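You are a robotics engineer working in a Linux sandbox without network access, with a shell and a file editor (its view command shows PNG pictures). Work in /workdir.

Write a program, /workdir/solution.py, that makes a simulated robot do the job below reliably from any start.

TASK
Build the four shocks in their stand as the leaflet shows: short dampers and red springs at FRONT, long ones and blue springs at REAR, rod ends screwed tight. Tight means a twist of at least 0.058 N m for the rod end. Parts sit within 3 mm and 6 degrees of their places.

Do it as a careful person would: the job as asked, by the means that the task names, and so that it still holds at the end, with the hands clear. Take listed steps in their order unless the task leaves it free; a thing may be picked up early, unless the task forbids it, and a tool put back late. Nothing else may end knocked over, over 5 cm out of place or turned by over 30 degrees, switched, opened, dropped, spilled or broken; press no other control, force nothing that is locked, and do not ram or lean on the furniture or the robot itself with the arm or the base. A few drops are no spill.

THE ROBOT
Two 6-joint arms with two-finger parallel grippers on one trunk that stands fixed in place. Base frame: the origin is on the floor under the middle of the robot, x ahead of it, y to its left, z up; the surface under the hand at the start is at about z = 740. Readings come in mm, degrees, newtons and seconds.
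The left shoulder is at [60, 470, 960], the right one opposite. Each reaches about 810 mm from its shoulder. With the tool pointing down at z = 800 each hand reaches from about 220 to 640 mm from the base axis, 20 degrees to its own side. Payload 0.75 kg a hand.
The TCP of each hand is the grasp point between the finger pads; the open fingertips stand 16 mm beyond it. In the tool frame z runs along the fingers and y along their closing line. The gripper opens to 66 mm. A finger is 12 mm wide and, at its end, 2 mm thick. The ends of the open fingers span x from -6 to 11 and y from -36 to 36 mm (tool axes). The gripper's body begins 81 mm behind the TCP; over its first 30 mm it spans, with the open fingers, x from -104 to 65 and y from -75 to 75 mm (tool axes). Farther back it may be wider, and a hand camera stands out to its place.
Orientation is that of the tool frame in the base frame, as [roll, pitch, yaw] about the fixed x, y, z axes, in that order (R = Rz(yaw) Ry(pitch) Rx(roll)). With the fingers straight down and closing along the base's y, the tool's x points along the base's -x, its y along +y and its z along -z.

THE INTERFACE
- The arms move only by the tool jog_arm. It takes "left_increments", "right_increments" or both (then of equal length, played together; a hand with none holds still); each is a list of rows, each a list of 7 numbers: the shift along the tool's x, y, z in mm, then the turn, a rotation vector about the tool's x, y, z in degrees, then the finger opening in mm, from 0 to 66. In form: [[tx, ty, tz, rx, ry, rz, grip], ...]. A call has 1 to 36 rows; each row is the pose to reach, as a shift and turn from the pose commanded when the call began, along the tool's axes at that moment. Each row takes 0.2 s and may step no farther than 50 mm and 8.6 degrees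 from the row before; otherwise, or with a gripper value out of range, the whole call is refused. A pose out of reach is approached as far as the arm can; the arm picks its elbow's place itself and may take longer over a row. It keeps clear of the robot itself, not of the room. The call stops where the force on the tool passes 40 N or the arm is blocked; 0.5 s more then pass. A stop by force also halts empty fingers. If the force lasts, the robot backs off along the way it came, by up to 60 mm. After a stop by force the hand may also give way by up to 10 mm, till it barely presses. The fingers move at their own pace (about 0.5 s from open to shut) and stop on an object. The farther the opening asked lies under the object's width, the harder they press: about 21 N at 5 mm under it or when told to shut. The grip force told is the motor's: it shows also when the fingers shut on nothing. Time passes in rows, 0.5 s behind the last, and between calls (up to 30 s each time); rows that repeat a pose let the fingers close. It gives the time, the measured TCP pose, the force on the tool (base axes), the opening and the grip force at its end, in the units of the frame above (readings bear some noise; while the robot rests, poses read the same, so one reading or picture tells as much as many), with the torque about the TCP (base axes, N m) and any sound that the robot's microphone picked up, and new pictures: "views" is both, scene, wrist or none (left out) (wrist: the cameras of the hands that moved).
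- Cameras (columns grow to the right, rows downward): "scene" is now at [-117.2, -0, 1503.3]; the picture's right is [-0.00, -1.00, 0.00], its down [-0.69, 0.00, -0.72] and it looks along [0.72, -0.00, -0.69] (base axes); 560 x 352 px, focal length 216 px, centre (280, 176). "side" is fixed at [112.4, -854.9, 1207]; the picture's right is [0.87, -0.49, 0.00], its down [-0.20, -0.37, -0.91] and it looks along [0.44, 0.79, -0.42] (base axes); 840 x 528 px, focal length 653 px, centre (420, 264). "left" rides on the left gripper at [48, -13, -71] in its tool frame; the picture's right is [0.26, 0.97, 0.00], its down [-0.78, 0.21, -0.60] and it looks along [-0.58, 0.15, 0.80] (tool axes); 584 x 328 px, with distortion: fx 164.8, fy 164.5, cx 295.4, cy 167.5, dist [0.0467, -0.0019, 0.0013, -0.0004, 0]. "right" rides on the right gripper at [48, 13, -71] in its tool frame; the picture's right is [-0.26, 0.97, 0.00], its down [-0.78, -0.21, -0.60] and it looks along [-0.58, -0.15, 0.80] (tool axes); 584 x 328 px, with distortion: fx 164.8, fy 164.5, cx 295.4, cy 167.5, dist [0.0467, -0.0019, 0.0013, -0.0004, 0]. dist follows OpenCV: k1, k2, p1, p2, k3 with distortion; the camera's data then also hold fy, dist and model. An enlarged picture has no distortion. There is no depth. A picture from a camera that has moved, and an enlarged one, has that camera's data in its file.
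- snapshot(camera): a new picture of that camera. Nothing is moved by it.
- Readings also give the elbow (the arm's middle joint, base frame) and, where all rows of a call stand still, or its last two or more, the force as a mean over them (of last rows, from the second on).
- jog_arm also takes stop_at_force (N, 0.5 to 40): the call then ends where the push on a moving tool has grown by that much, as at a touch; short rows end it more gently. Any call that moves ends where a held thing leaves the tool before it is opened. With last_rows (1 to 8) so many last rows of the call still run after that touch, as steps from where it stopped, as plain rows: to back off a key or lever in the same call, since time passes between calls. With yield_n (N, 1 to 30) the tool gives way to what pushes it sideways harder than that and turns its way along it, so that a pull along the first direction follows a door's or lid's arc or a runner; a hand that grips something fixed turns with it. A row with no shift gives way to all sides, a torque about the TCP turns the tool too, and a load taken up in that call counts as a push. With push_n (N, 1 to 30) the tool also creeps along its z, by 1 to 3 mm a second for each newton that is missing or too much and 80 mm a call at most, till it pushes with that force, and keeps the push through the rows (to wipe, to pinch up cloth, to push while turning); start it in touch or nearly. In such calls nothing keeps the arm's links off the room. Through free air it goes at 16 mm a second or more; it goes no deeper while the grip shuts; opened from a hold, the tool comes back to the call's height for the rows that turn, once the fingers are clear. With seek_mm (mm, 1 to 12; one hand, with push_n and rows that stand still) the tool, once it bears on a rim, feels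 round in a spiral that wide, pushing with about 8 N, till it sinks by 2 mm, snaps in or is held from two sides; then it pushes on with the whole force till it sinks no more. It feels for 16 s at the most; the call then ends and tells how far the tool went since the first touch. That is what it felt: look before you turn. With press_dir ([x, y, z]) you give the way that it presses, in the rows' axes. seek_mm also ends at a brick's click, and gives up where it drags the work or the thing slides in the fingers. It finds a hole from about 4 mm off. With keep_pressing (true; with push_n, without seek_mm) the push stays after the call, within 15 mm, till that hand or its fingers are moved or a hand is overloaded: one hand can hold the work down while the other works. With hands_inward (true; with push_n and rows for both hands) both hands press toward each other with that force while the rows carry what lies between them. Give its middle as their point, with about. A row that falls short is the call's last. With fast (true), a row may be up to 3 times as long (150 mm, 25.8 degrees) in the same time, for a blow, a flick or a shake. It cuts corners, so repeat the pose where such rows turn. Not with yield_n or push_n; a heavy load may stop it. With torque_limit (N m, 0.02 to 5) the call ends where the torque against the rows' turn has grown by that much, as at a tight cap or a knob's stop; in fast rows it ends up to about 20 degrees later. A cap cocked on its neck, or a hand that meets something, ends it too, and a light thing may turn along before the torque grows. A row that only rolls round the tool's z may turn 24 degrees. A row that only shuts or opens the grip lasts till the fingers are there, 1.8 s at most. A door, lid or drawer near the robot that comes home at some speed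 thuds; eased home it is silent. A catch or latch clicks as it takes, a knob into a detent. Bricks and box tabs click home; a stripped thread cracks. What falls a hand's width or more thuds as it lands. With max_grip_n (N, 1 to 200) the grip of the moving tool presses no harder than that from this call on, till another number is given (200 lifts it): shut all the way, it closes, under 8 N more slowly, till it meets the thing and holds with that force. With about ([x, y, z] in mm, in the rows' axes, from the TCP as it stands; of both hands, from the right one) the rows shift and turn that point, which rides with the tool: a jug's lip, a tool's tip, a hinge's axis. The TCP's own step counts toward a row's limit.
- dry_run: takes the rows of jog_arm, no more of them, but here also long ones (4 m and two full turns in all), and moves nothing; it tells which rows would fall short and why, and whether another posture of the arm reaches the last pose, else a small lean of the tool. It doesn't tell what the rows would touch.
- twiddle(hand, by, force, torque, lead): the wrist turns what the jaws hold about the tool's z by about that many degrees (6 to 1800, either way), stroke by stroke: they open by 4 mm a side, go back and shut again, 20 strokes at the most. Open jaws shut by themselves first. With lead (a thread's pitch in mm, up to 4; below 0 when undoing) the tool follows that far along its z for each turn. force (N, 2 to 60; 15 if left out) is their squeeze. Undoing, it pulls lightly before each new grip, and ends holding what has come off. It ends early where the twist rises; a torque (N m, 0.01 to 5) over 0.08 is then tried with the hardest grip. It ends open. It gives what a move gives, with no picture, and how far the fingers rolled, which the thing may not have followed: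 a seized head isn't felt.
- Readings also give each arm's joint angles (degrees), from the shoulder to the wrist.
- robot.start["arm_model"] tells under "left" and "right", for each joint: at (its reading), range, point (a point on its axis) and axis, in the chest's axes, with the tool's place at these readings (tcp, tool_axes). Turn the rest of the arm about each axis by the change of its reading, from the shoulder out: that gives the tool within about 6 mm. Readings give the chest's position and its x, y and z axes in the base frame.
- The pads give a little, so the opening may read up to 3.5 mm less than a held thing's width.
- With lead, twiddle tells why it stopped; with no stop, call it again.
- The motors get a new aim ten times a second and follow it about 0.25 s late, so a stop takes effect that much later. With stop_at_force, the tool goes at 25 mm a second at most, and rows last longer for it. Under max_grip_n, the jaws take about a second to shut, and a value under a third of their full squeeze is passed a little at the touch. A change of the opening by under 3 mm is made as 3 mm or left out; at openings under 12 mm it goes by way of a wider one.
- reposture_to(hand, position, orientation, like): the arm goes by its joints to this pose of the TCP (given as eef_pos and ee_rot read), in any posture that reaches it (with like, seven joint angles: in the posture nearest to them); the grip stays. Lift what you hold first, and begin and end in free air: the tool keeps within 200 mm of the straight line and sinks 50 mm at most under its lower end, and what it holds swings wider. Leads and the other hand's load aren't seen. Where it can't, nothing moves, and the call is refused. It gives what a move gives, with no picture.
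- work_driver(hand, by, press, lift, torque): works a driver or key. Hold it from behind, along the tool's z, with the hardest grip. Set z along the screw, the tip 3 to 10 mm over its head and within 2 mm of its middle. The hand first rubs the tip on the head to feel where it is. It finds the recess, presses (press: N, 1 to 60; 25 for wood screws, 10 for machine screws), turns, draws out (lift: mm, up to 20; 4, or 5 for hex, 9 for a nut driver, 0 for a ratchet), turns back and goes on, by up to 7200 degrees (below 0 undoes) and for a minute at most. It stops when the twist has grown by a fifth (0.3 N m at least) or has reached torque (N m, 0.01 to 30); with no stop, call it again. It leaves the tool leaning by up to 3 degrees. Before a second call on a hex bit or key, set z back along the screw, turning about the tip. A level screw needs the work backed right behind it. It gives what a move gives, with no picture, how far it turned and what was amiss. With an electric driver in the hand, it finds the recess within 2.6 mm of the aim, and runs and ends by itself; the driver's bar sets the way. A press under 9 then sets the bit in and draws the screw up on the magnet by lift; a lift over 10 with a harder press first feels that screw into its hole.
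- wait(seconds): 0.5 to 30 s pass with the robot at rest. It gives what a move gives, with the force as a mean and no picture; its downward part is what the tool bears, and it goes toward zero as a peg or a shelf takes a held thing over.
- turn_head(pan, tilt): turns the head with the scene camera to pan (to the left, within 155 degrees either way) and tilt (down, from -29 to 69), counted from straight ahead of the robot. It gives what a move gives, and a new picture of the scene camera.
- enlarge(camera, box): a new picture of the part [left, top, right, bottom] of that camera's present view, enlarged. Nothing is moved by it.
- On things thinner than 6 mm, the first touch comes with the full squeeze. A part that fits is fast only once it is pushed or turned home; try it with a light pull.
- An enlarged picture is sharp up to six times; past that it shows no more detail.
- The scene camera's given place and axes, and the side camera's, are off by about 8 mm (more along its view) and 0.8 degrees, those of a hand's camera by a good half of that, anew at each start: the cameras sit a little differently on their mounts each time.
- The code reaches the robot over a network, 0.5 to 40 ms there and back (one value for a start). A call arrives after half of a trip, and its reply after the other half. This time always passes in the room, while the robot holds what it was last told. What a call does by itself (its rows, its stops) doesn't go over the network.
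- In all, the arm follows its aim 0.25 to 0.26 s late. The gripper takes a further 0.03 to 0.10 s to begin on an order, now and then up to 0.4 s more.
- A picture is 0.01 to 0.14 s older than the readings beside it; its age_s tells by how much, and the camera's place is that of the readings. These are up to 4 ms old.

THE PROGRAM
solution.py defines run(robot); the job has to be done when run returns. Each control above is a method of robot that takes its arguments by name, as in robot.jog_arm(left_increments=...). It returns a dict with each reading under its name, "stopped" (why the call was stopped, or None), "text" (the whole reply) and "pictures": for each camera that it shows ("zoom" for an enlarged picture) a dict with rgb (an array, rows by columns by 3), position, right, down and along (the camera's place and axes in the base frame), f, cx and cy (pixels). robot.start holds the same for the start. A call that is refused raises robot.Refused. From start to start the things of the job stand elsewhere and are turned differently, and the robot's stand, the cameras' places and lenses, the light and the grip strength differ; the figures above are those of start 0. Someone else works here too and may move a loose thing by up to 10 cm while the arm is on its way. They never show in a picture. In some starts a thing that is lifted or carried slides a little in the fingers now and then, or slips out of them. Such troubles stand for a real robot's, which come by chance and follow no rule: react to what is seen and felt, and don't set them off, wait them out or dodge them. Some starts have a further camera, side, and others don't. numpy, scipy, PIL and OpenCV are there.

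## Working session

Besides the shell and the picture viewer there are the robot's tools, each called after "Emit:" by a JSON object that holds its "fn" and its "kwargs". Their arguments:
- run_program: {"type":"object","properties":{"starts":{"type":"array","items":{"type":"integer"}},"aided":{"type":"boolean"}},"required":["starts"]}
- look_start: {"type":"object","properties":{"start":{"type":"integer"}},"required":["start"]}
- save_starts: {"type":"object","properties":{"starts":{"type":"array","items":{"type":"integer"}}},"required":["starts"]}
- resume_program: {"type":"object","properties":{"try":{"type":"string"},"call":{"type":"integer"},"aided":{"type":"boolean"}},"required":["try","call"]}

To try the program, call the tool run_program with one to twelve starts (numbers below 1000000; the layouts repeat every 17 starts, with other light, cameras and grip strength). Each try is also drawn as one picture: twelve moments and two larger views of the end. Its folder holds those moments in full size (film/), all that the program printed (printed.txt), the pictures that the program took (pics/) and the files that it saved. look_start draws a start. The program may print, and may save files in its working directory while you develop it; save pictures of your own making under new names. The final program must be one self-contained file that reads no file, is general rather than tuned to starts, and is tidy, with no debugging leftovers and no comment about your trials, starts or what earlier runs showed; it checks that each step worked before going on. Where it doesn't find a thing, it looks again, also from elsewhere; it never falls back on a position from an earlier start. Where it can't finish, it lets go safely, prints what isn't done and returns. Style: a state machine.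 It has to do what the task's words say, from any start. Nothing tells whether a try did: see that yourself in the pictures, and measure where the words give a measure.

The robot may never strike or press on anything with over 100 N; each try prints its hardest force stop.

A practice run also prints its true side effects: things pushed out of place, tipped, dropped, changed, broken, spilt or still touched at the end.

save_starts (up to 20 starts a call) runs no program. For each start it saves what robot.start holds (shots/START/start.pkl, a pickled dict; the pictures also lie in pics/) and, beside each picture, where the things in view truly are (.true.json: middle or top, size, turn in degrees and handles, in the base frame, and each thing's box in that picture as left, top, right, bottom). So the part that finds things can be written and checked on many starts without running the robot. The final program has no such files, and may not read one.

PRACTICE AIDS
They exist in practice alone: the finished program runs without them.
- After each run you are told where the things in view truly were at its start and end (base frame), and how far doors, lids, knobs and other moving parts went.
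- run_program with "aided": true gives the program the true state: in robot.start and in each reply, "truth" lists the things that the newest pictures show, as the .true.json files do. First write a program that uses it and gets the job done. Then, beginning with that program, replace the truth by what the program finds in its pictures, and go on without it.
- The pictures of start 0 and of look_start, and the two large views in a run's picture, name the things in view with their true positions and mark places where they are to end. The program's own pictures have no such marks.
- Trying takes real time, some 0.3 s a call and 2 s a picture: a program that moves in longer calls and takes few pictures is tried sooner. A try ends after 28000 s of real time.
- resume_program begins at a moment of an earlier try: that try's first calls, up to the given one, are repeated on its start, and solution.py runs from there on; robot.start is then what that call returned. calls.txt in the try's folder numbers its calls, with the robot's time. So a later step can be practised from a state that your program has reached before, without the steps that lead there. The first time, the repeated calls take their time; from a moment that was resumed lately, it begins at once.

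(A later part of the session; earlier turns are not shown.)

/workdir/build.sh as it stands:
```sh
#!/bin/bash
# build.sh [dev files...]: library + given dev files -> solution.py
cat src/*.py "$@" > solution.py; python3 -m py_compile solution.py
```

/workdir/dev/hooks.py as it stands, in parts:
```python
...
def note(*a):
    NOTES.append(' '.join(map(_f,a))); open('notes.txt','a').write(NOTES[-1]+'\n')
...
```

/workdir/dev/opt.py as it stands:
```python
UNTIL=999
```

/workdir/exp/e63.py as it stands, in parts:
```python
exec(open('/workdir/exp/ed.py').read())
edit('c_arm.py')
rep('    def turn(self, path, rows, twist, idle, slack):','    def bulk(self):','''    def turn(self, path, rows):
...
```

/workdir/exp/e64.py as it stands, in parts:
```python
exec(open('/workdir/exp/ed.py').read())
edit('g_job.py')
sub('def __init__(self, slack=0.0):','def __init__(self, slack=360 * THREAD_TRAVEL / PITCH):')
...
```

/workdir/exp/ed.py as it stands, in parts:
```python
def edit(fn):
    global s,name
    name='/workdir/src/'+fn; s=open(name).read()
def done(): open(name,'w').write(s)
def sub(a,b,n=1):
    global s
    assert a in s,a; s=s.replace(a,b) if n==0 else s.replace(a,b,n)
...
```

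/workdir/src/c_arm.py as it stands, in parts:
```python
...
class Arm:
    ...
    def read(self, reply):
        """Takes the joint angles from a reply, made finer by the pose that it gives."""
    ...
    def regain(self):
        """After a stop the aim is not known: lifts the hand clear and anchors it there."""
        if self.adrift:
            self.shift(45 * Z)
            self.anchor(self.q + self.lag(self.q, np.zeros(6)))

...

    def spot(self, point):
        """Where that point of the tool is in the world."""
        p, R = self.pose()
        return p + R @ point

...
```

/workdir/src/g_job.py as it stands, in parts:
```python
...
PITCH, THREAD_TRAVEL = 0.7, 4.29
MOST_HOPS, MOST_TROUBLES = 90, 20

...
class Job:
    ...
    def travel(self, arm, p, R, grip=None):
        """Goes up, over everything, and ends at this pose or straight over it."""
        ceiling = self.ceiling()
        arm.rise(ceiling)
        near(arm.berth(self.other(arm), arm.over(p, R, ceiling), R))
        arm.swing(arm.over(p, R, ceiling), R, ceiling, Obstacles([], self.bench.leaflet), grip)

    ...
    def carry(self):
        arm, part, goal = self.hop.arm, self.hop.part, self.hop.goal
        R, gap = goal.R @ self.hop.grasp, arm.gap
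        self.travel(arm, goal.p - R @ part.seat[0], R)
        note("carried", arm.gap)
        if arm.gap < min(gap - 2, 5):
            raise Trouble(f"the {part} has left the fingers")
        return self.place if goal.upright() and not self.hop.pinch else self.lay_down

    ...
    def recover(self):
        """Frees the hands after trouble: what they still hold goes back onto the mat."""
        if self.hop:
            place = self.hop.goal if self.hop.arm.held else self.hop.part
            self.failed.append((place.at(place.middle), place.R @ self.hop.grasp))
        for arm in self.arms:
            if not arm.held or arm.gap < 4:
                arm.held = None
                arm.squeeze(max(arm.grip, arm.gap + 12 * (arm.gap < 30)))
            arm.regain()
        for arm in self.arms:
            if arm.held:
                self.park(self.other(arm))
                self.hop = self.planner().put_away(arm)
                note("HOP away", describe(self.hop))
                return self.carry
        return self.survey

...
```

```bash
cd /workdir; cat src/d_parts.py; cat src/e_bench.py
```

```text
# ---------------------------------------------------------------- the parts and the gripper

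def ring(radius, z, count=32):
    a = np.arange(count) * 360.0 / count
    return stack(radius * cos(a), radius * sin(a), z)


def lathe(*profile):
    """Corner points of a convex turned piece with these (radius, height) steps."""
    return np.concatenate([ring(radius, z) for radius, z in profile])


def eye(z, *profile):
    """A turned piece on edge at that height, with its bore along x."""
    return lathe(*profile)[:, ::-1] + z * Z


def patch(half_x, half_y, y):
    return np.array([[sx * half_x, y + sy * half_y, 0.0] for sx in (-1, 1) for sy in (-1, 1)])


def block(xs, ys, zs, step):
    """Points over the surface of a box."""
    axes = [np.linspace(low, high, int((high - low) / step) + 2) for low, high in (xs, ys, zs)]
    points = np.stack(np.meshgrid(*axes), -1).reshape(-1, 3)
    return points[((points == points.min(0)) | (points == points.max(0))).any(1)]


PAD = np.array([2.7, 0.0, 11.0])    # middle of the fingertips' pads in the tool frame
FINGER = np.array([[-68, -30, 26, 5, 31], [-40, -27, 26, 4, 29], [-20, -18, 18, 3, 19],
                   [0, -9, 12, 1, 9], [16, -2, 8, 0, 2]], float)    # z, x from, x to, y from, y to
HAND = [((-40, 30), (-76, 76), (-108, -68)), ((-45, 28), (-32, 32), (-240, -108)),
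        ((-117, -55), (-28, 28), (-152, -92)), ((36, 62), (-24, 24), (-90, -71))]
HAND_POINTS = np.concatenate([block(*box, step=24) for box in HAND])


def finger_points(gap, zs=(16, 12, 7, 1, -6, -14, -22, -31, -40, -54, -68)):
    x0, x1, y0, y1 = (np.interp(zs, FINGER[:, 0], column) for column in FINGER.T[1:])
    finger = np.concatenate([stack(x, y + gap / 2, zs) for x in (x0, (x0 + x1) / 2, x1) for y in (y0, y1)])
    return finger, finger * [1, -1, 1]


def gripper_points(gap):
    return np.concatenate([*finger_points(gap), HAND_POINTS])


def beyond(*excess):
    """Signed distance from a box, given how far a point lies outside it along each axis."""
    excess = stack(*excess)
    return norm(np.maximum(excess, 0)) + np.minimum(excess.max(-1), 0)


def gripper_distance(points, gap):
    """How far these points, given in the tool's frame, are from the hand."""
    x, y, z = points[..., 0], np.abs(points[..., 1]), points[..., 2]
    x0, x1, y0, y1 = (np.interp(z, FINGER[:, 0], column) for column in FINGER.T[1:])
    boxes = [((x0, x1), (y0 + gap / 2, y1 + gap / 2), FINGER[[0, -1], 0])] + HAND
    return np.min([beyond(*(np.maximum(low - v, v - high) for v, (low, high) in zip((x, y, z), box))) for box in boxes], 0)


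class Shape:
    """Convex pieces of one colour (None: known by edges alone), and covers that may hide some of their outline.

    On a creased shape the pieces are listed from the top down, and each also shows against those behind it.
    """

    def __init__(self, colour, pieces, covers=(), solid=True, creased=False):
        self.colour, self.pieces, self.covers = colour, list(pieces), list(covers)
        self.solid, self.creased, self.roughness = solid, creased, 0.06 if solid else 0.3


def damper_shape(neck, tab=False):
    pieces = [lathe((9.75, 35), (9.75, neck - 8.5), (6.7, neck - 6.2)), lathe((6.7, neck - 6.2), (5.8, neck))]
    if tab:
        pieces.append(np.array([[x * sx, y * sy, z] for x, y, z in ((3.1, 3.4, 0), (3.1, 6, 3.8), (3.1, 6, 14.7))
                                for sx in (-1, 1) for sy in (-1, 1)]))
    return Shape("black", pieces, [lathe((11.5, 14.7), (11.5, 24.5)), lathe((13, 28), (13, 35))])


CUP = Shape("white", [lathe((12.5, 7.9), (7.05, 14)), lathe((12.5, 3.8), (12.5, 7.9))], creased=True)
CUP_EDGES = Shape(None, [ring(2.3, 14), ring(7.05, 14), *CUP.pieces, lathe((8.75, -0.1), (10, 3.8)), ring(8.75, -0.1)], creased=True)
STAND_TOP, RACK_TOP, BOARD_TOP = 25.5, 22.0, 13.8
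SLOT_PLACES = 56.0 * np.array([1.5, 0.5, -0.5, -1.5])    # along the stand, from FRONT to REAR
STAND = [Shape("red", [patch(19, 12, 56)]), Shape("blue", [patch(19, 12, -56)]),
         Shape("black", [patch(3.9, 6.4, y) for y in SLOT_PLACES])]
ROD_END = Shape("black", [lathe((5.1, 0), (5.5, 0.4), (5.5, 9.7), (3.7, 13)),
                          eye(18, (6.1, -3.7), (7, -2.9), (7, 2.9), (6.1, 3.7))])


KINDS = ["damper", "spring", "cup", "rod end"]    # in the leaflet's order
TAB = 14.7


class Part:
    """A part with its foot at p and its axis along R's z; an eye's bore runs along R's x."""

    def __init__(self, kind, long=False, p=np.zeros(3), R=np.eye(3)):
        self.kind, self.p, self.R = kind, np.array(p, float), R
        self.round = kind in ("spring", "cup")
        self.long = long and kind in ("damper", "spring")
        self.extra = extra = 16.0 * self.long
        self.neck = neck = 73.0 + 12 * self.long
        # Outline as (radius, top) steps; height of its coloured middle; height, gap and opening of its grip.
        self.steps, self.middle, self.waist, self.gaps, self.opening = {
            "damper": ([(6.5, TAB), (13, 35), (9.75, neck), (2, 108 + extra)], 14 + neck / 2, neck - 19, (16.5, 20), 30),
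            "spring": ([(12.5, 58 + extra)], 29 + extra / 2, 44 + extra, (21.5, 25.5), 36),
            "cup": ([(12.5, 9), (9.5, 14)], 9, 9.2, (21.5, 25.5), 36),
            "rod end": ([(5.5, 11), (7, 25)], 9, 18.5, (6, 14.2), 26)}[kind]
        self.height, self.radius = self.steps[-1][1], max(self.steps)[0]
        self.shape = {"damper": damper_shape(neck), "cup": CUP, "rod end": ROD_END,
                      "spring": Shape("blue" if long else "red", [lathe((11.9, 0.3), (11.9, 57.7 + extra))], solid=False)}[kind]
        self.seat = None

    def __str__(self):
        return {"damper": ("short ", "long "), "spring": ("red ", "blue ")}.get(self.kind, [""])[self.long] + self.kind

    def detail(self, held=False):
        """The shape by which the part is measured; a standing damper's tab is hidden in its slot."""
        if self.kind == "damper" and (held or not self.upright()):
            return damper_shape(self.neck, tab=True)
        return CUP_EDGES if self.kind == "cup" else self.shape

    def moved(self, p, R):
        part = copy.copy(self)
        part.p, part.R = np.array(p, float), R
        return part

    def hull(self):
        """Sets of points round the part as it stands, one for each step of its outline."""
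        bottoms = [0] + [top for _, top in self.steps]
        return [lathe((radius, bottom), (radius, top)) @ self.R.T + self.p for (radius, top), bottom in zip(self.steps, bottoms)]

    def in_hand(self):
        return np.concatenate(self.moved(*self.seat).hull())

    def at(self, height):
        return self.p + height * self.R[:, 2]

    def ends(self):
        """The ends of the stretch by which the part is recognised."""
        return [self.at(35 * (self.kind == "damper" and self.upright())), self.at(min(self.height, self.neck))]

    def upright(self):
        return self.R[2, 2] > 0.9

    def beads(self):
        """The part as a row of balls: x, y, z and radius."""
        heights = np.linspace(4, self.height - 4, int(self.height / 8) + 1)
        return np.array([[*self.at(h), next(radius for radius, top in self.steps if top >= h)] for h in heights])

    def posts(self):
        """The part as upright posts: rows of x, y, radius and top."""
        if self.upright():
            return [[*self.at(top)[:2], radius, self.at(top)[2]] for radius, top in self.steps]
        return [[x, y, radius, z + radius] for x, y, z, radius in self.beads()]

    def distance(self, other):
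        a, b = self.beads()[:, None], other.beads()
        return (norm(a[..., :3] - b[..., :3]) - a[..., 3] - b[..., 3]).min()

    def rests(self):
        """The ways in which the part may rest, the usual one first: its middle's height over the floor, and attitudes."""
        def turned(tilt, period=360, roll=0):
            return rot_z(np.arange(0, period, 15.0)) @ rot_y(tilt) @ rot_z(roll)

        upright = np.eye(3)[None]
        return {"damper": [(self.middle - TAB, upright), (11.3, turned(95))],
                "spring": [(self.middle, upright), (12.5, turned(90))],
                "cup": [(self.middle, upright), (12.6, turned(45)), (12.5, turned(90)), (8.5, turned(130)), (5.0, rot_y(180)[None])],
                "rod end": [(self.middle, turned(0, 180)), (5.1, turned(95)), (6.2, turned(85, roll=90))]}[self.kind]

    def resting(self, point, R, height=None):
        """The part with that attitude and with its middle, or that height of its axis, at the point."""
        return self.moved(point - (self.middle if height is None else height) * R[:, 2], R)

    def floor(self):
        pieces = [piece @ self.R.T + self.p for piece in ROD_END.pieces] if self.kind == "rod end" else self.hull()
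        return max(np.concatenate(pieces)[:, 2].min(), 0.0)


class Slab:
    """A block on the mat; with a slope it leans back along its own x."""

    def __init__(self, middle, yaw, half, top, slope=0.0):
        self.middle, self.yaw, self.half, self.top, self.slope = middle * [1, 1, 0], yaw, half, top, slope

    def aside(self, points):
        u, v, z = np.moveaxis((points - self.middle) @ rot_z(self.yaw), -1, 0)
        return np.maximum(np.abs(u - self.slope * z) - self.half[0], np.abs(v) - self.half[1])

    def pegs(self):
        along = heading(self.yaw + 90)
        return [self.middle + y * along + (self.top + 6) * Z for y in (-63, -21, 21, 63) if self.top == BOARD_TOP]

    def corners(self):
        return np.concatenate([patch(*self.half, 0) + z * Z for z in (0, self.top)]) @ rot_z(self.yaw).T + self.middle


class Obstacles:
    """Everything on the mat as upright posts, slabs and the tops of pegs; higher is always clearer."""

    ROOM, PEG = 12.0, 2.2
    TILES = stack(np.arange(5.0, 1000, 10)[:, None], np.arange(-795.0, 800, 10), 0)

    def __init__(self, posts, slabs, pegs=()):
        self.posts, self.slabs, self.pegs = np.array(posts, float).reshape(-1, 4), slabs, np.reshape(pegs, (-1, 3))
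        self.tops = np.full(self.TILES.shape[:2], -np.inf)
        self.balls = [np.zeros((0, 4))]
        for x, y, radius, top in self.posts:
            self.balls += [stack(x, y, np.arange(top - radius, max(top - 48, 0), -6.0), radius),
                           np.c_[ring(radius, top, int(radius / 1.5)) + [x, y, 0], np.zeros(int(radius / 1.5))]]
            low, high = (self.tile(np.array([x, y]) + sign * (radius + self.ROOM)) for sign in (-1, 1))
            area = self.tops[low[0]:high[0] + 1, low[1]:high[1] + 1]
            np.maximum(area, top, out=area)
        self.balls = np.concatenate(self.balls)
        for slab in slabs:
            self.tops = np.maximum(self.tops, np.where(slab.aside(self.TILES) < self.ROOM + 7, slab.top, -np.inf))

    def tile(self, xy):
        return np.clip((xy + [0, 800]) // 10, 0, np.array(self.tops.shape) - 1).astype(int)

    def ceiling(self):
        return self.posts[:, 3].max(initial=131.0) + 14

    def clearance(self, points, floor=0.0):
        """The least distance, up to ROOM, from each set of points to an obstacle that rises above the floor."""
        tile = self.tile(points[..., :2])
        close = points[..., 2] < self.tops[tile[..., 0], tile[..., 1]] + self.ROOM
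        near, least = points[close], np.full(close.shape, self.ROOM)
        room = np.full(len(near), self.ROOM)
        for x, y, radius, top in self.posts:
            some = np.flatnonzero((np.abs(near[:, 0] - x) < radius + self.ROOM) & (np.abs(near[:, 1] - y) < radius + self.ROOM))
            room[some] = np.minimum(room[some], beyond(norm(near[some, :2] - [x, y]) - radius, near[some, 2] - top))
        for slab in self.slabs:
            if slab.top > floor + 3:
                room = np.minimum(room, beyond(slab.aside(near), near[:, 2] - slab.top))
        least[close] = room
        return least.min(-1)

    def room(self, p, R, gap, floor=0.0):
        """The clearance of the hand at each pose; thin posts are also checked against its solid shape."""
        balls = self.balls[norm(self.balls[:, :2] - p[:, :2].mean(0)) < 220 + norm(np.ptp(p, axis=0))]
        local = (balls[:, :3] - p[:, None]) @ R
        close = (np.abs(local[..., 1]) < 95) & (np.abs(local[..., 0] + 24) < 115) & (local[..., 2] < 35)
        least = np.full(close.shape, self.ROOM)
        least[close] = gripper_distance(local[close], gap) - np.broadcast_to(balls[:, 3], close.shape)[close]
        return np.minimum(least.min(-1, initial=self.ROOM), self.clearance(gripper_points(gap) @ R.mT + p[:, None], floor))

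    def peg_room(self, p, R, gap):
        """The clearance of the pegs from the fingers and from the space that these sweep as they close."""
        local = (np.r_[self.pegs - 2 * Z, self.pegs - 5 * Z] - p[:, None]) @ R
        local[..., 1] = np.maximum(np.abs(local[..., 1]), gap / 2 + 1)
        return (gripper_distance(local, gap) - self.PEG).min(-1, initial=self.ROOM)
# ---------------------------------------------------------------- what stands where

CELL = 2.5
CELLS = stack(np.arange(190, 860, CELL)[:, None], np.arange(-660, 660, CELL), 0)


def chart(views, points, picture):
    """What picture(view) shows at these points in each view; nan where they are hidden."""
    layers = []
    for view in views:
        uv = view.project(points)
        layers.append(np.where(view.inside(uv) & (sample(view.blocked, uv) < 0.5), sample(picture(view), uv), np.nan))
    return np.array(layers)


def shown(views, height, colour):
    """The cells over which some view shows that colour."""
    return (chart(views, CELLS + height * Z, lambda view: view.colour(colour)) > 0.5).any(0)


def morph(mask, operation, radius):
    size = 2 * int(radius / CELL) + 1
    disc = cv2.getStructuringElement(cv2.MORPH_ELLIPSE, (size, size))
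    return cv2.morphologyEx(np.pad(mask, size).astype(np.uint8), operation, disc)[size:-size, size:-size] > 0


def blobs(mask, least_area, cells=CELLS):
    """The cells of each connected patch of at least that many square mm."""
    count, labels, stats, _ = cv2.connectedComponentsWithStats(mask.astype(np.uint8))
    return [cells[labels == k] for k in range(1, count) if stats[k, cv2.CC_STAT_AREA] * CELL ** 2 >= least_area]


def bare(views, part):
    """Whether some view shows the mat or a board through the part's place."""
    heights = part.middle + part.height * np.linspace(-0.15, 0.15 + 0.25 * (part.kind == "rod end"), 5)
    for view in views:
        points = np.array([part.at(h) + spread(3.1, 1.5, view.R.T[:2]) for h in heights])
        ground = np.maximum(chart([view], points, lambda view: view.colour("mat")), chart([view], points, lambda view: view.colour("wood")))
        own = chart([view], points, lambda view: evidence(view, part.shape, part.p))
        if part.radius * view.scale(part.p) > 3 and ground.mean() > 0.75 and own.mean() < 0.05:
            return True
    return False


class Bench:
    """The stand with the parts mounted in each slot, the loose parts, and what else is in the way."""

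    def __init__(self):
        self.stand = self.table = None
        self.boards, self.leaflet, self.deck, self.loose = {}, [], [], []
        self.shocks = [[] for _ in SLOT_PLACES]
        self.tight = [False] * len(SLOT_PLACES)

    def slot(self, index):
        p, R = self.stand
        return p + SLOT_PLACES[index] * R[:, 1]

    def mounted(self):
        return [part for shock in self.shocks for part in shock]

    def due(self, index, kind, long=None):
        """A part of that kind at its final place in that slot."""
        long = index >= 2 if long is None else long
        height = {"damper": 0, "spring": 34, "cup": 88, "rod end": 101.8}[kind] + 16 * long * (kind in KINDS[2:])
        return Part(kind, long, self.slot(index) + (height - TAB) * Z, self.stand[1])

    def wanting(self, part):
        """The slots that still lack a part of that sort."""
        return [index for index, shock in enumerate(self.shocks)
                if len(shock) <= KINDS.index(part.kind) and str(self.due(index, part.kind)) == str(part)]

    def parked(self, index):
        """The loose damper that waits in that slot, if any."""
        return next((part for part in self.loose if part.kind == "damper" and norm((part.p - self.slot(index))[:2]) < 6), None)

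    def vacant(self):
        return [index for index, shock in enumerate(self.shocks) if not shock and not self.parked(index)]

    def stand_slabs(self):
        if self.stand is None:
            return []
        p, R = self.stand
        return [Slab(p, atan2(R[1, 0], R[0, 0]), (23, half), top) for half, top in ((121, STAND_TOP), (143, 8))]

    def obstacles(self, *left_out, more=()):
        parts = [part for part in self.loose + self.mounted() if part not in left_out] + list(more)
        boards = list(self.boards.values())
        pegs = [peg for board in boards for peg in board.pegs()
                if not any(part.upright() and norm((part.p - peg)[:2]) < 6 for part in self.loose)]
        return Obstacles([post for part in parts for post in part.posts()], self.stand_slabs() + boards + self.leaflet + self.deck, pegs)

    def missing(self):
        """One part of each sort that is short, and how many are."""
        names = [str(part) for part in self.loose + self.mounted()]
        sorts = [(Part(kind, long), 2) for kind in KINDS[:2] for long in (False, True)] + [(Part(kind), 4) for kind in KINDS[2:]]
        return [(part, count - names.count(str(part))) for part, count in sorts if names.count(str(part)) < count]

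    def lacking(self):
        return sum(count for _, count in self.missing())

    def find_stand(self, views):
        found = []
        for cells in blobs(shown(views, STAND_TOP, "red"), 400):
            shifts, p = spread(8, 2.0), cells.mean(0) + [0, -56, STAND_TOP]
            for R in rot_z(np.array([0.0, -4, 4])):
                scores = sum(match(views, shape, p, R, shifts) for shape in STAND) / len(STAND)
                found.append((scores.max(), p + shifts[scores.argmax()], R))
        score, p, R = max(found, key=lambda item: item[0], default=(0, None, None))
        if score > 0.5:
            self.stand = fit(views, STAND, p, R, [3, 3, 0.2, 0.02, 0.02, 3])[:2]

    def find_table(self, views):
        """Finds the leaflet, by the long straight edge at which the mat ends, and the mat's free extent."""
        layers = chart(views, CELLS, lambda view: view.colour("mat"))
        share = ((np.nansum(layers, 0) + 0.03) / (np.isfinite(layers).sum(0) + 0.1)).astype(np.float32)
        found = []
        for yaw in np.arange(-25.0, 26.0):
            places = stack(np.arange(590, 850, CELL)[:, None], np.arange(-500, 500, CELL), 0) @ rot_z(yaw).T
            mat = sample(share, (places - CELLS[0, 0])[..., 1::-1] / CELL)
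            score = ndimage.uniform_filter1d(mat[:-16] - mat[3:-13] - 0.2 * mat[16:], int(430 / CELL), axis=1)
            row, column = np.unravel_index(score.argmax(), score.shape)
            found.append((score.max(), Slab(places[row, column] + 94 * heading(yaw), yaw, (92, 222), 300, 0.3)))
        self.leaflet = [max(found, key=lambda item: item[0])[1]]
        table = morph(morph(morph((layers > 0.5).any(0), cv2.MORPH_OPEN, 8), cv2.MORPH_CLOSE, 70), cv2.MORPH_ERODE, 15)
        self.table = table & ~np.any([slab.aside(CELLS) < 3 for slab in self.stand_slabs() + self.leaflet], 0)

    def find_boards(self, views):
        """Finds the dampers' rack and the rod ends' peg board."""
        wood = shown(views, 1, "wood") & shown(views, BOARD_TOP - 1, "wood") & self.table
        wood &= ~shown(views, 0, "mat") & ~shown(views, BOARD_TOP - 1, "mat")
        for cells in blobs(morph(morph(wood, cv2.MORPH_OPEN, 3), cv2.MORPH_CLOSE, 16), 4000):
            middle, size, yaw = cv2.minAreaRect(cells[:, :2].astype(np.float32))
            yaw, size = (yaw, size) if size[0] < size[1] else (yaw + 90, size[::-1])
            top = RACK_TOP if size[0] + size[1] > 235 else BOARD_TOP
            if size[1] > 155:
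                self.boards[top] = Slab(np.r_[middle, 0], wrap(yaw, 180), np.array(size) / 2 + 1, top)

    def floor(self, points):
        """The height of the mat or board under these points."""
        return np.max([0 * points[..., 0]] + [top * (board.aside(points) < 0) for top, board in self.boards.items()], 0)

    def gone(self, views):
        return [part for part in self.loose + self.mounted() if bare(views, part)]

    def forget(self, parts):
        self.loose = [part for part in self.loose if part not in parts]
        for index, shock in enumerate(self.shocks):
            while any(part in parts for part in shock):
                shock.pop()
                self.tight[index] = False

    def forget_loose(self):
        self.loose = [part for part in self.loose if any(part is self.parked(index) for index in range(4))]

    def proposals(self, views, sort):
        """Resting poses in which a part of that sort would explain a patch of its colour, each with its score."""
        floor, small = self.floor(CELLS), sort.height < 30
        for order, (height, attitudes) in enumerate(sort.rests()):
            points = CELLS + (floor + height)[..., None] * Z
            layers = chart(views, points, lambda view: cv2.blur(view.colour(sort.shape.colour), (5, 5)))
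            agreed = ((layers > 0.3).sum(0) > (layers <= 0.3).sum(0)) & self.table
            if sort.kind == "damper" and order == 0:
                rack = self.boards.get(RACK_TOP)
                agreed &= rack is not None and (floor == RACK_TOP) & (np.abs((CELLS - rack.middle) @ heading(rack.yaw)) < 12)
            for cells in blobs(morph(agreed, cv2.MORPH_CLOSE, 3), 12 if small else 150, points):
                middle = cells.mean(0)
                poses = [(middle - sort.middle * R[:, 2], R) for R in attitudes]
                score, p, R = search(views, sort.shape, poses[::1 + small], cells[::len(cells) // 150 + 1] - middle)
                if score > 0.3:
                    turns = np.arange(-15.0, 16.0, 15 if small else 3) if len(attitudes) > 1 else np.zeros(1)
                    poses = [(p + sort.middle * (R - other)[:, 2], other) for other in rot_z(turns) @ R]
                    score, p, R = search(views, sort.shape if small else sort.moved(p, R).detail(), poses, spread(2.6 if small or not order else 7.5, 1.2))
                    yield score - 0.03 * (order > 0), sort.moved(p, R)

    def refine(self, views, part, reach):
        """Fits a resting part to the views, in the ways that it may rest; returns the match and the share that fits."""
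        middle, rests, small = part.at(part.middle), part.rests(), part.height < 30
        poses = [part.moved(part.p, R) for R in rests[0][1] @ part.R] if part.upright() else []
        if small or not part.upright():
            ground = np.r_[middle[:2], self.floor(middle)]
            poses += [part.resting(ground + height * Z, R) for height, attitudes in rests[not small:] for R in attitudes
                      if small or angle(R[:, 2], part.R[:, 2]) < 50]
        rolls = np.arange(0, 180, 12.0) if part.kind == "damper" and not part.upright() else [0.0]
        turn = 0.1 if part.upright() and part.kind in KINDS[:2] else 15
        part.p, part.R, *quality = locate(views, part.detail(), [(pose.p, pose.R) for pose in poses], spread(reach, 1.0),
                                          [2, 2, 0.5, 0.05, 0.05, turn], part.middle, rolls)
        return quality

    def find_mounted(self, views):
        """Adds the missing parts that these views show at their places in the stand."""
        for index, shock in enumerate(self.shocks):
            if len(shock) < len(KINDS) and not self.parked(index):
                due = [self.due(index, KINDS[len(shock)], long) for long in ([None] if shock else [False, True])]
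                score, part = max(((match(views, part.shape, part.p, part.R)[0], part) for part in due), key=lambda item: item[0])
                if score > 0.55 and any(str(sort) == str(part) for sort, _ in self.missing()) and not bare(views, part):
                    (shock if index in self.wanting(part) else self.loose).append(part)

    def find_parts(self, views, least):
        """Adds the loose parts, not yet accounted for, that match these views at least that well; returns whether there were any."""
        before = len(self.loose)
        outlines = [slab.corners() for slab in self.stand_slabs()]
        views = [view.masked(outlines + [piece for part in self.loose + self.mounted() for piece in part.hull()], 1.5) for view in views]
        low = [view.masked([slab.corners() for slab in self.leaflet]) for view in views]
        found = [item for sort, _ in self.missing() for item in self.proposals(low if sort.height < 30 else views, sort)]
        for score, part in sorted(found, key=lambda item: -item[0] - 0.1 * (item[1].kind == "damper")):
            wanted = any(str(sort) == str(part) for sort, _ in self.missing())
            apart = all(part.distance(other) > -6 for other in self.loose)
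            if wanted and apart and score > least and match(views, part.shape, part.p, part.R)[0] > least - 0.08:
                self.refine(views, part, 2.0)
                if part.kind == "damper" and part.upright():
                    part.R = rot_z(self.boards[RACK_TOP].yaw)
                self.loose.append(part)
                views = [view.masked(part.hull(), 0.5) for view in views]
        return len(self.loose) > before
```

```bash
cd /workdir; python3 - <<'E' | cut -c1-220 | head -20
import glob,re,collections
n=collections.Counter()
for path in sorted(glob.glob('runs/0[4-6]*_start*/notes.txt')):
    L=open(path).read().split('\n'); hop=''; g=None
    for i,l in enumerate(L):
        if l.startswith('HOP'): hop=l
        if l.startswith('grip '): g=float(l.split()[-1]) if len(l.split())==2 else None
        if l.startswith('carried'):
            c=float(l.split()[1]); k=hop.split()[2][0] if len(hop.split())>2 else '?'; n[k]+=1
            if c<5.5: print(path[5:-10],hop[:60],g,c,'|',' ; '.join(x[:60] for x in L[i+1:i+4] if x.startswith(('SOUND'))), '|', L[i-1][:70] if L[i-1].startswith('SOUND') else '')
print(n)
E
grep -l "left the fingers" runs/*/notes.txt | wc -l;  grep -B3 "left the fingers" runs/0[4-6]*/notes.txt | grep -v "reach\|^--" | cut -c6-130 | head -40
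```

```text
064_start114 HOP 4 D(505,28) R 8/45>8/45#3 c5 @354 18.1 2.7 | SOUND 368 heard: thud ['run', 'run', 'recover', 'squeeze'] | 
Counter({'e': 327, 'c': 217, 'D': 130, 'S': 97, 's': 96, 'd': 96})
1
064_start114/notes.txt-grip 18.1
064_start114/notes.txt-carried 2.7
064_start114/notes.txt:TROUBLE carry the long damper has left the fingers
```

```bash
cd /workdir; grep -n "TROUBLE" runs/05[5-9]*/notes.txt runs/06[0-4]*/notes.txt | sed 's/.*TROUBLE //' | cut -c1-60 | sort | uniq -c | sort -rn; for r in 061_start87 061_start95 060_start71; do echo == $r; grep -B5 -m1 "TROUBLE \(carry\|place\)" runs/$r/notes.txt | cut -c1-140; done; grep -h SOUND runs/05[5-9]*/notes.txt runs/06*/notes.txt | cut -c1-120
```

```text
     16 pick the rod end is not where it was
      5 pick the cup is not where it was
      4 screw the rod end is not between the fingers
      2 place the rod end has slid too far in the fingers
      1 survey the right arm was held up: it fell short
      1 search the right arm was held up: stopped in row 1 (left han
      1 recover it found no way there; nothing moved
      1 place the rod end does not go home
      1 pick the long damper is not where it was
      1 pick the left arm was held up: stopped in row 5 (left hand):
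      1 pick something is in the way of the rod end
      1 carry the right arm was held up: stopped in row 24 (right ha
      1 carry the right arm was held up: stopped in row 17 (right ha
      1 carry the right arm was held up: stopped in row 15 (right ha
      1 carry the long damper has left the fingers
      1 carry the left arm was held up: stopped in row 7 (left hand)
== 061_start87
HOP 18 e(354,-69) L -60/25>8/25#1 c1 @1301
sight 0.98 1.0 (0.1,-0.1,-0.4) (0.0,-0.0,-0.5)
reach 0.49
grip 12.6
STOPPED 1311 stopped in row 7 (left hand): the held thing left the tool; the commanded pose is now the measured one ['run', 'carry', 'travel
TROUBLE carry the left arm was held up: stopped in row 7 (left hand): the held thing left the tool; the commanded pose is now the measured o
== 061_start95
sight 1.00 0.98 (-0.1,-0.0,-0.5) (-0.0,-0.0,1.0)
reach 0.80
grip 12.7
STOPPED 1980 stopped in row 15 (right hand): the held thing left the tool; the commanded pose is now the measured one ['run', 'carry', 'trav
SOUND 1980 heard: thud, thud ['travel', 'swing', 'glide', 'send']
TROUBLE carry the right arm was held up: stopped in row 15 (right hand): the held thing left the tool; the commanded pose is now the measure
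== 060_start71
sight 0.92 0.99 (-0.1,-0.2,-0.4) (-0.0,-0.0,-0.4)
reach 0.36
grip 13.4
STOPPED 1250 stopped in row 24 (right hand): the held thing left the tool; the commanded pose is now the measured one ['run', 'carry', 'trav
SOUND 1250 heard: thud, thud, thud ['travel', 'swing', 'glide', 'send']
TROUBLE carry the right arm was held up: stopped in row 24 (right hand): the held thing left the tool; the commanded pose is now the measure
SOUND 582 heard: thud ['travel', 'swing', 'glide', 'send']
SOUND 1250 heard: thud, thud, thud ['travel', 'swing', 'glide', 'send']
SOUND 1251 heard: thud ['run', 'run', 'recover', 'squeeze']
SOUND 1980 heard: thud, thud ['travel', 'swing', 'glide', 'send']
SOUND 368 heard: thud ['run', 'run', 'recover', 'squeeze']
```

```bash
cd /workdir; sed -n '/^HOP 1[6-9]\|^HOP away/,/^HOP 2[1]/p' runs/064_start111/notes.txt | grep -v "^ guide\|^wide\|^watch\|^gone\|^   " | cut -c1-200 | head -50; sed -n 360,370p runs/064_start114/calls.txt | cut -c1-200
```

```text
HOP 16 c(418,-11) L -48/20>-37/20#0 c2 @1017
sight 0.92 0.98 (-0.1,0.2,0.3) (-0.0,0.0,0.2)
reach 0.72
grip 23.7
carried 23.7
gauge 0.73 0.94 (-0.3,-0.6,0.0) (1.3,-0.3,0.1)
depth 12.9 19:(-1.1,0.3,1.1)(-0.0,0.4,-12.9)
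open 47.6
check 0.76 0.88 (0.5,-0.1,-0.4) (-0.0,-0.5,-0.0)
HOP 17 e(629,-256) R -14/35>90/35#3 c3 @1066
sight 1.00 1.0 (0.5,-0.2,-0.2) (0.0,0.0,3.2)
reach 0.77
grip 12.5
carried 12.5
gauge 0.97 0.99 (0.4,-0.7,0.5) (2.2,0.3,6.0)
depth 1.6 13:(-0.4,-0.4,1.5)(0.3,-0.1,-1.6)
first (0.4,-0.2,1.2) 12.5
screwed 23 -22.8 -1 0 1 1 -2 1 -4 1 -1 1 3 5 9 5 7 7 8 7 7 8 8 11 6 13 
seated 0.99 0.94 (-0.3,-0.4,-0.1) 0.75
cupoff 0.93 0.29
HOP 18 e(643,-217) R -36/45>90/45#2 c15 @1403
sight 1.0 1.0 (-0.2,-0.1,-0.6) (-0.0,0.0,15.2)
HOP 19 e(643,-217) R 159/-35>120/-35(355,-70) c16 @1407
sight 0.94 0.99 (0.1,0.2,0.3) (0.0,0.0,-0.3)
reach 0.49
grip 12.5
carried 12.5
gauge 0.97 0.97 (1.9,1.8,0.1) (4.1,-6.9,0.0)
gauge 0.98 0.97 (0.1,0.0,-0.4) (1.1,-1.6,-1.1)
TROUBLE place the rod end has slid too far in the fingers
NEAR 52.1 ['run', 'recover', 'park', 'go_to']
HOP away e(355,-68) RP18+0 120/-35>-38/50(361,-73)_ c5 @1434
STOPPED 1436 stopped in row 17 (right hand): the force on the tool passed its limit at 40 N (the readings are from after the stop); the commanded pose is now the m ['run', 'carry', 'travel', 'swing', 
TROUBLE carry the right arm was held up: stopped in row 17 (right hand): the force on the tool passed its limit at 40 N (the readings are from after the stop); the commanded pose is now the measured o
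HOP away e(355,-68) RP18+0 120/-35>-38/50(361,-73)_ c5 @1439
carried 12.5
laid -1.1
open 45.5
search 2 []
  parts e_(420,-139,4) e_(604,-301,18) e_(364,-75,4)
HOP 20 e_(414,-138) R 171/-40>120/55(355,0) c16 @1493
sight 0.98 1.0 (0.1,0.2,-0.3) (-0.0,-0.0,-0.1)
reach 0.79
grip 12.5
carried 12.5
gauge 0.82 0.98 (0.6,-0.7,0.7) (0.3,-0.3,-4.6)
depth -0.75 27:(0.2,0.4,1.3)(1.4,-1.0,0.8)
open 38.5
check 0.92 1.0 (1.8,0.0,-0.3) (-0.8,0.6,-1.3)
HOP 21 e(356,0) L -60/20>8/20#0 c1 @1538
360 346.1 s jog_arm
361 347.8 s jog_arm
362 349.3 s jog_arm
363 350.9 s jog_arm
364 352.4 s jog_arm
365 353.5 s jog_arm
366 356.2 s jog_arm
367 359.5 s jog_arm
368 360.6 s jog_arm
369 361.8 s jog_arm
370 366.3 s jog_arm
```

```bash
cd /workdir; cat exp/ed.py; grep -n "^HOP" runs/061_start95/notes.txt | grep -B1 -A1 "@1970"; ls runs/061_start95/*.pkl | tr '\n' ' ' | cut -c1-200; echo; sed -n '/@1970/,$p' runs/061_start95/notes.txt | grep "parts\|HOP" | head -4 | cut -c1-200
```

```text
def edit(fn):
    global s,name
    name='/workdir/src/'+fn; s=open(name).read()
def done(): open(name,'w').write(s)
def sub(a,b,n=1):
    global s
    assert a in s,a; s=s.replace(a,b) if n==0 else s.replace(a,b,n)
def rep(a,b,new):
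    global s
    i=s.index(a); j=s.index(b,i) if b else len(s); s=s[:i]+new+s[j:]
270:HOP 21 e_(362,-127) R 47/5>15/5(355,-280)_ c29 @1900
283:HOP 22 e_(356,-279) R 2/-35>-60/60(355,-140) c16 @1970
293:HOP 23 e_(619,-614) R 151/-25>120/60(355,0) c22 @2017
runs/061_start95/ck1.pkl runs/061_start95/ck10.pkl runs/061_start95/ck11.pkl runs/061_start95/ck12.pkl runs/061_start95/ck13.pkl runs/061_start95/ck14.pkl runs/061_start95/ck15.pkl runs/061_start95/ck

HOP 22 e_(356,-279) R 2/-35>-60/60(355,-140) c16 @1970
  parts e_(624,-617,6)
HOP 23 e_(619,-614) R 151/-25>120/60(355,0) c22 @2017
HOP 24 e(357,0) L 30/35>0/35#2 c3 @2065
```

```bash
cd /workdir; python3 - <<'E'
exec(open('/workdir/exp/ed.py').read())
edit('c_arm.py')
sub('''    def spot(self, point):''','''    def limit_grip(self, force=200.0):
        """Has the fingers press no harder than that (N) from now on."""
        self.read(self.robot.jog_arm(**{self.side + "_increments": [[0.0] * 6 + [float(self.grip)]] * 2}, max_grip_n=force))

    def spot(self, point):''')
done()
edit('g_job.py')
sub('''        self.travel(arm, goal.p - R @ part.seat[0], R)
        note("carried", arm.gap)
''','''        arm.limit_grip(CARRY_GRIP)
        note("eased", arm.gap, arm.reply[arm.side + "_grip_force"])
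        self.travel(arm, goal.p - R @ part.seat[0], R)
        note("light", arm.gap, arm.reply[arm.side + "_grip_force"])
        arm.limit_grip()
        note("carried", arm.gap, arm.reply[arm.side + "_grip_force"])
''')
sub('''            arm.regain()
''','''            arm.limit_grip()
            arm.regain()
''')
sub('''MOST_HOPS, MOST''','''CARRY_GRIP = 7.0    # N
MOST_HOPS, MOST''')
done()
E
printf "UNTIL=22\nRESUME='/workdir/runs/061_start95/ck22.pkl'\n" > dev/opt.py; ./build.sh dev/hooks.py dev/opt.py
```

```text
(no output)
```

Emit:
{"fn": "resume_program", "kwargs": {"try": "061_start95", "call": 1970}}

```text
start 95: the program ran to its end; ended at 2510 s after 50 calls; force stops 0; side effects: none; picture: runs/065_start95/film.png
truly, at the start (base frame, mm): short damper middle [594.0, 217.0, 801.0], turned -91.0 degrees; red spring middle [412.0, 276.0, 769.0], turned -96.0 degrees; spring cup middle [394.0, -22.0, 747.0], turned 95.0 degrees; short damper middle [581.0, 312.0, 801.0], turned -84.0 degrees; red spring middle [416.0, 445.0, 769.0], turned -14.0 degrees; spring cup middle [308.0, -237.0, 747.0], turned -71.0 degrees; long damper middle [588.0, 265.0, 809.0], turned -77.0 degrees; blue spring middle [426.0, 213.0, 777.0], turned 160.0 degrees; spring cup middle [303.0, 37.0, 747.0], turned -56.0 degrees; long damper middle [601.0, 170.0, 809.0], turned -70.0 degrees; blue spring middle [546.0, 392.0, 777.0], turned 151.0 degrees; spring cup middle [739.0, -298.0, 747.0], turned -151.0 degrees; rod end middle [458.0, -152.0, 766.0], turned -91.0 degrees; rod end middle [460.0, -203.0, 759.0], turned 90.0 degrees; rod end middle [474.0, -235.0, 766.0], turned -71.0 degrees; rod end middle [580.0, -326.0, 745.0], turned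 44.0 degrees
truly, at the end (base frame, mm): short damper middle [505.0, 78.0, 805.0], turned -93.0 degrees; red spring middle [505.0, 78.0, 814.0], turned -57.0 degrees; spring cup middle [505.0, 78.0, 846.0], turned -179.0 degrees; short damper middle [505.0, 134.0, 805.0], turned -93.0 degrees; red spring middle [505.0, 134.0, 814.0], turned -65.0 degrees; spring cup middle [505.0, 22.0, 862.0], turned 92.0 degrees; long damper middle [505.0, -34.0, 813.0], turned -94.0 degrees; blue spring middle [505.0, -34.0, 822.0], turned -73.0 degrees; spring cup middle [505.0, -34.0, 862.0], turned -72.0 degrees; long damper middle [505.0, 22.0, 813.0], turned -90.0 degrees; blue spring middle [505.0, 22.0, 822.0], turned 59.0 degrees; spring cup middle [505.0, 134.0, 846.0], turned -104.0 degrees; rod end middle [505.0, -34.0, 881.0], turned -76.0 degrees; rod end middle [356.0, -140.0, 752.0], turned 31.0 degrees; rod end middle [505.0, 78.0, 865.0], turned -63.0 degrees; rod end middle [505.0, 134.0, 865.0], turned -153.0 degrees
Not done: shock 3 from the front lacks its rod end.
hops 22 calls 2020 28 s cpu 6 mem 150 [] [] []
```

```bash
cd /workdir; grep -v "^ guide\|^wide\|^watch" runs/065_start95/notes.txt | cut -c1-200; sed -n '/@1970/,/TROUBLE/p' runs/061_start95/notes.txt | cut -c1-100
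```

```text
HOP 22 e_(356,-279) R 2/-35>-60/60(355,-140) c16 @1970
sight 1.00 0.99 (-0.1,0.0,-0.5) (-0.0,-0.0,1.0)
reach 0.87
grip 12.7
eased 13.3 8.0
light 13.3 7.9
carried 12.5 22.9
gauge 1.0 1.0 (-2.7,0.4,-0.7) (0.5,7.1,1.6)
gauge 1.0 1.0 (0.0,-0.2,0.3) (-4.1,-0.8,3.2)
depth -0.03 14:(0.9,-0.7,2.4)(0.6,-1.5,0.0)
open 37.7
check 0.93 1.0 (0.7,-0.5,-0.4) (-0.8,0.4,-0.6)
HOP 22 e_(356,-279) R 2/-35>-60/60(355,-140) c16 @1970
sight 1.00 0.98 (-0.1,-0.0,-0.5) (-0.0,-0.0,1.0)
reach 0.80
grip 12.7
STOPPED 1980 stopped in row 15 (right hand): the held thing left the tool; the commanded pose is now
SOUND 1980 heard: thud, thud ['travel', 'swing', 'glide', 'send']
TROUBLE carry the right arm was held up: stopped in row 15 (right hand): the held thing left the too
```

```bash
cd /workdir; cat exp/lib.py | head -40; sed -n 1432,1442p runs/064_start111/calls.txt; grep -c . runs/064_start111/notes.txt; grep "STOPPED" runs/064_start111/notes.txt; ls runs/064_start111/film | head -20
```

```text
import glob,json,sys,pickle,os
import numpy as np
from PIL import Image
np.set_printoptions(precision=2,suppress=True,linewidth=200)
exec(''.join(open(f).read() for f in sorted(glob.glob('/workdir/src/*.py'))))
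exec(open('/workdir/dev/hooks.py').read().replace("open('notes.txt','a').write(NOTES[-1]+'\\n')",'print(NOTES[-1])').replace('precision=1','precision=2'))
def loadpic(f):
    p=json.load(open(f[:-4]+'.json')); p['rgb']=np.array(Image.open(f).convert('RGB')); return p
def save(ims,fn='/workdir/v/a.png',cols=2):
    ims=[np.clip(i if i.ndim==3 else np.dstack([i]*3),0,255).astype(np.uint8) for i in ims]
    h=max(i.shape[0] for i in ims); w=max(i.shape[1] for i in ims); M=np.zeros((h*((len(ims)+cols-1)//cols),w*cols,3),np.uint8)
    for k,i in enumerate(ims): M[k//cols*h:k//cols*h+i.shape[0],k%cols*w:k%cols*w+i.shape[1]]=i
    Image.fromarray(M).save(fn)
def undump(d):
    if d['rgb'].ndim==1: d=dict(d,rgb=cv2.imdecode(d['rgb'],1),blocked=cv2.imdecode(d['blocked'],0))
    v=View.__new__(View); v.__dict__.update(d); v.rgb=v.rgb.astype(np.float32); v.maps={}
    v.blocked=(255*(d['blocked']>.5)).astype(np.uint8) if 'blocked' in d else np.zeros(v.rgb.shape[:2],np.uint8)
    if v.rgb.shape[1]>600: v.rgb=v.rgb.astype(np.uint8)
    if 'demand' not in d: v.demand=0.62 if v.rgb.shape[1]>600 else 0.25
    if 'mat' not in d: v.mat=np.array([125,152,122.])
    return v
def label(im,t):
    im=np.clip(im,0,255).astype(np.uint8).copy(); cv2.putText(im,t,(3,14),0,0.45,(255,255,0),1); return im
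def rectify(v,foot,axis,w,z0,z1,s=12,gain=1.0):
    side=unit(np.cross(foot+axis*(z0+z1)/2-v.p,axis)); us=np.arange(-w,w,1/s); zs=np.arange(z1,z0,-1/s)
    I=np.clip(255*(np.clip(sample(v.rgb,v.project(foot+us[None,:,None]*side+zs[:,None,None]*axis)),0,255)/255)**gain,0,255).astype(np.uint8).copy()
    for z in range(int(z0)+1,int(z1)):
        r=int((z1-z)*s); cv2.line(I,(0,r),(16 if z%5==0 else 7,r),(255,255,0))
        if z%5==0: cv2.putText(I,str(z),(18,r+4),0,.4,(255,255,0)); I[r,45::6]=(255,0,0)
    for u in range(-int(w),int(w)):
        c=int((u+w)*s); cv2.line(I,(c,0),(c,16 if u%5==0 else 7),(255,255,0))
        if u%5==0: I[::6,c]=(255,0,0)
    return I
def topview(v,c,hx,hy,z,s=4,step=10):
    xs=np.arange(c[0]+hx,c[0]-hx,-1/s); ys=np.arange(c[1]+hy,c[1]-hy,-1/s)
    I=np.clip(sample(v.rgb,v.project(stack(xs[:,None],ys[None],z))),0,255).astype(np.uint8).copy()
    for x in range(int(c[0]-hx)//step*step+step,int(c[0]+hx),step): r=int((c[0]+hx-x)*s); I[r,30::5]=(255,255,0); cv2.putText(I,str(x),(0,r+4),0,.35,(255,255,0))
    for y in range(int(c[1]-hy)//step*step+step,int(c[1]+hy),step): r=int((c[1]+hy-y)*s); I[14::5,r]=(255,255,0); cv2.putText(I,str(y),(r-10,10),0,.3,(255,255,0))
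    return I
def overlay(v,shape,p,R,t='',flip=True):
1432 1644.2 s enlarge
1433 1645.3 s jog_arm
1434 1651.8 s jog_arm
1435 1655.4 s jog_arm
1436 1659.6 s jog_arm
1437 1660.3 s jog_arm
1438 1661.1 s reposture_to
1439 1662.2 s jog_arm
1440 1668.0 s jog_arm
1441 1670.5 s jog_arm
1442 1671.5 s jog_arm
348
STOPPED 1436 stopped in row 17 (right hand): the force on the tool passed its limit at 40 N (the readings are from after the stop); the commanded pose is now the m ['run', 'carry', 'travel', 'swing', 'glide', 'send']
00_0s.png
01_82s.png
02_157s.png
03_314s.png
04_494s.png
05_848s.png
06_1049s.png
07_1436s.png
08_1775s.png
09_2418s.png
10_2824s.png
11_3263s.png
```

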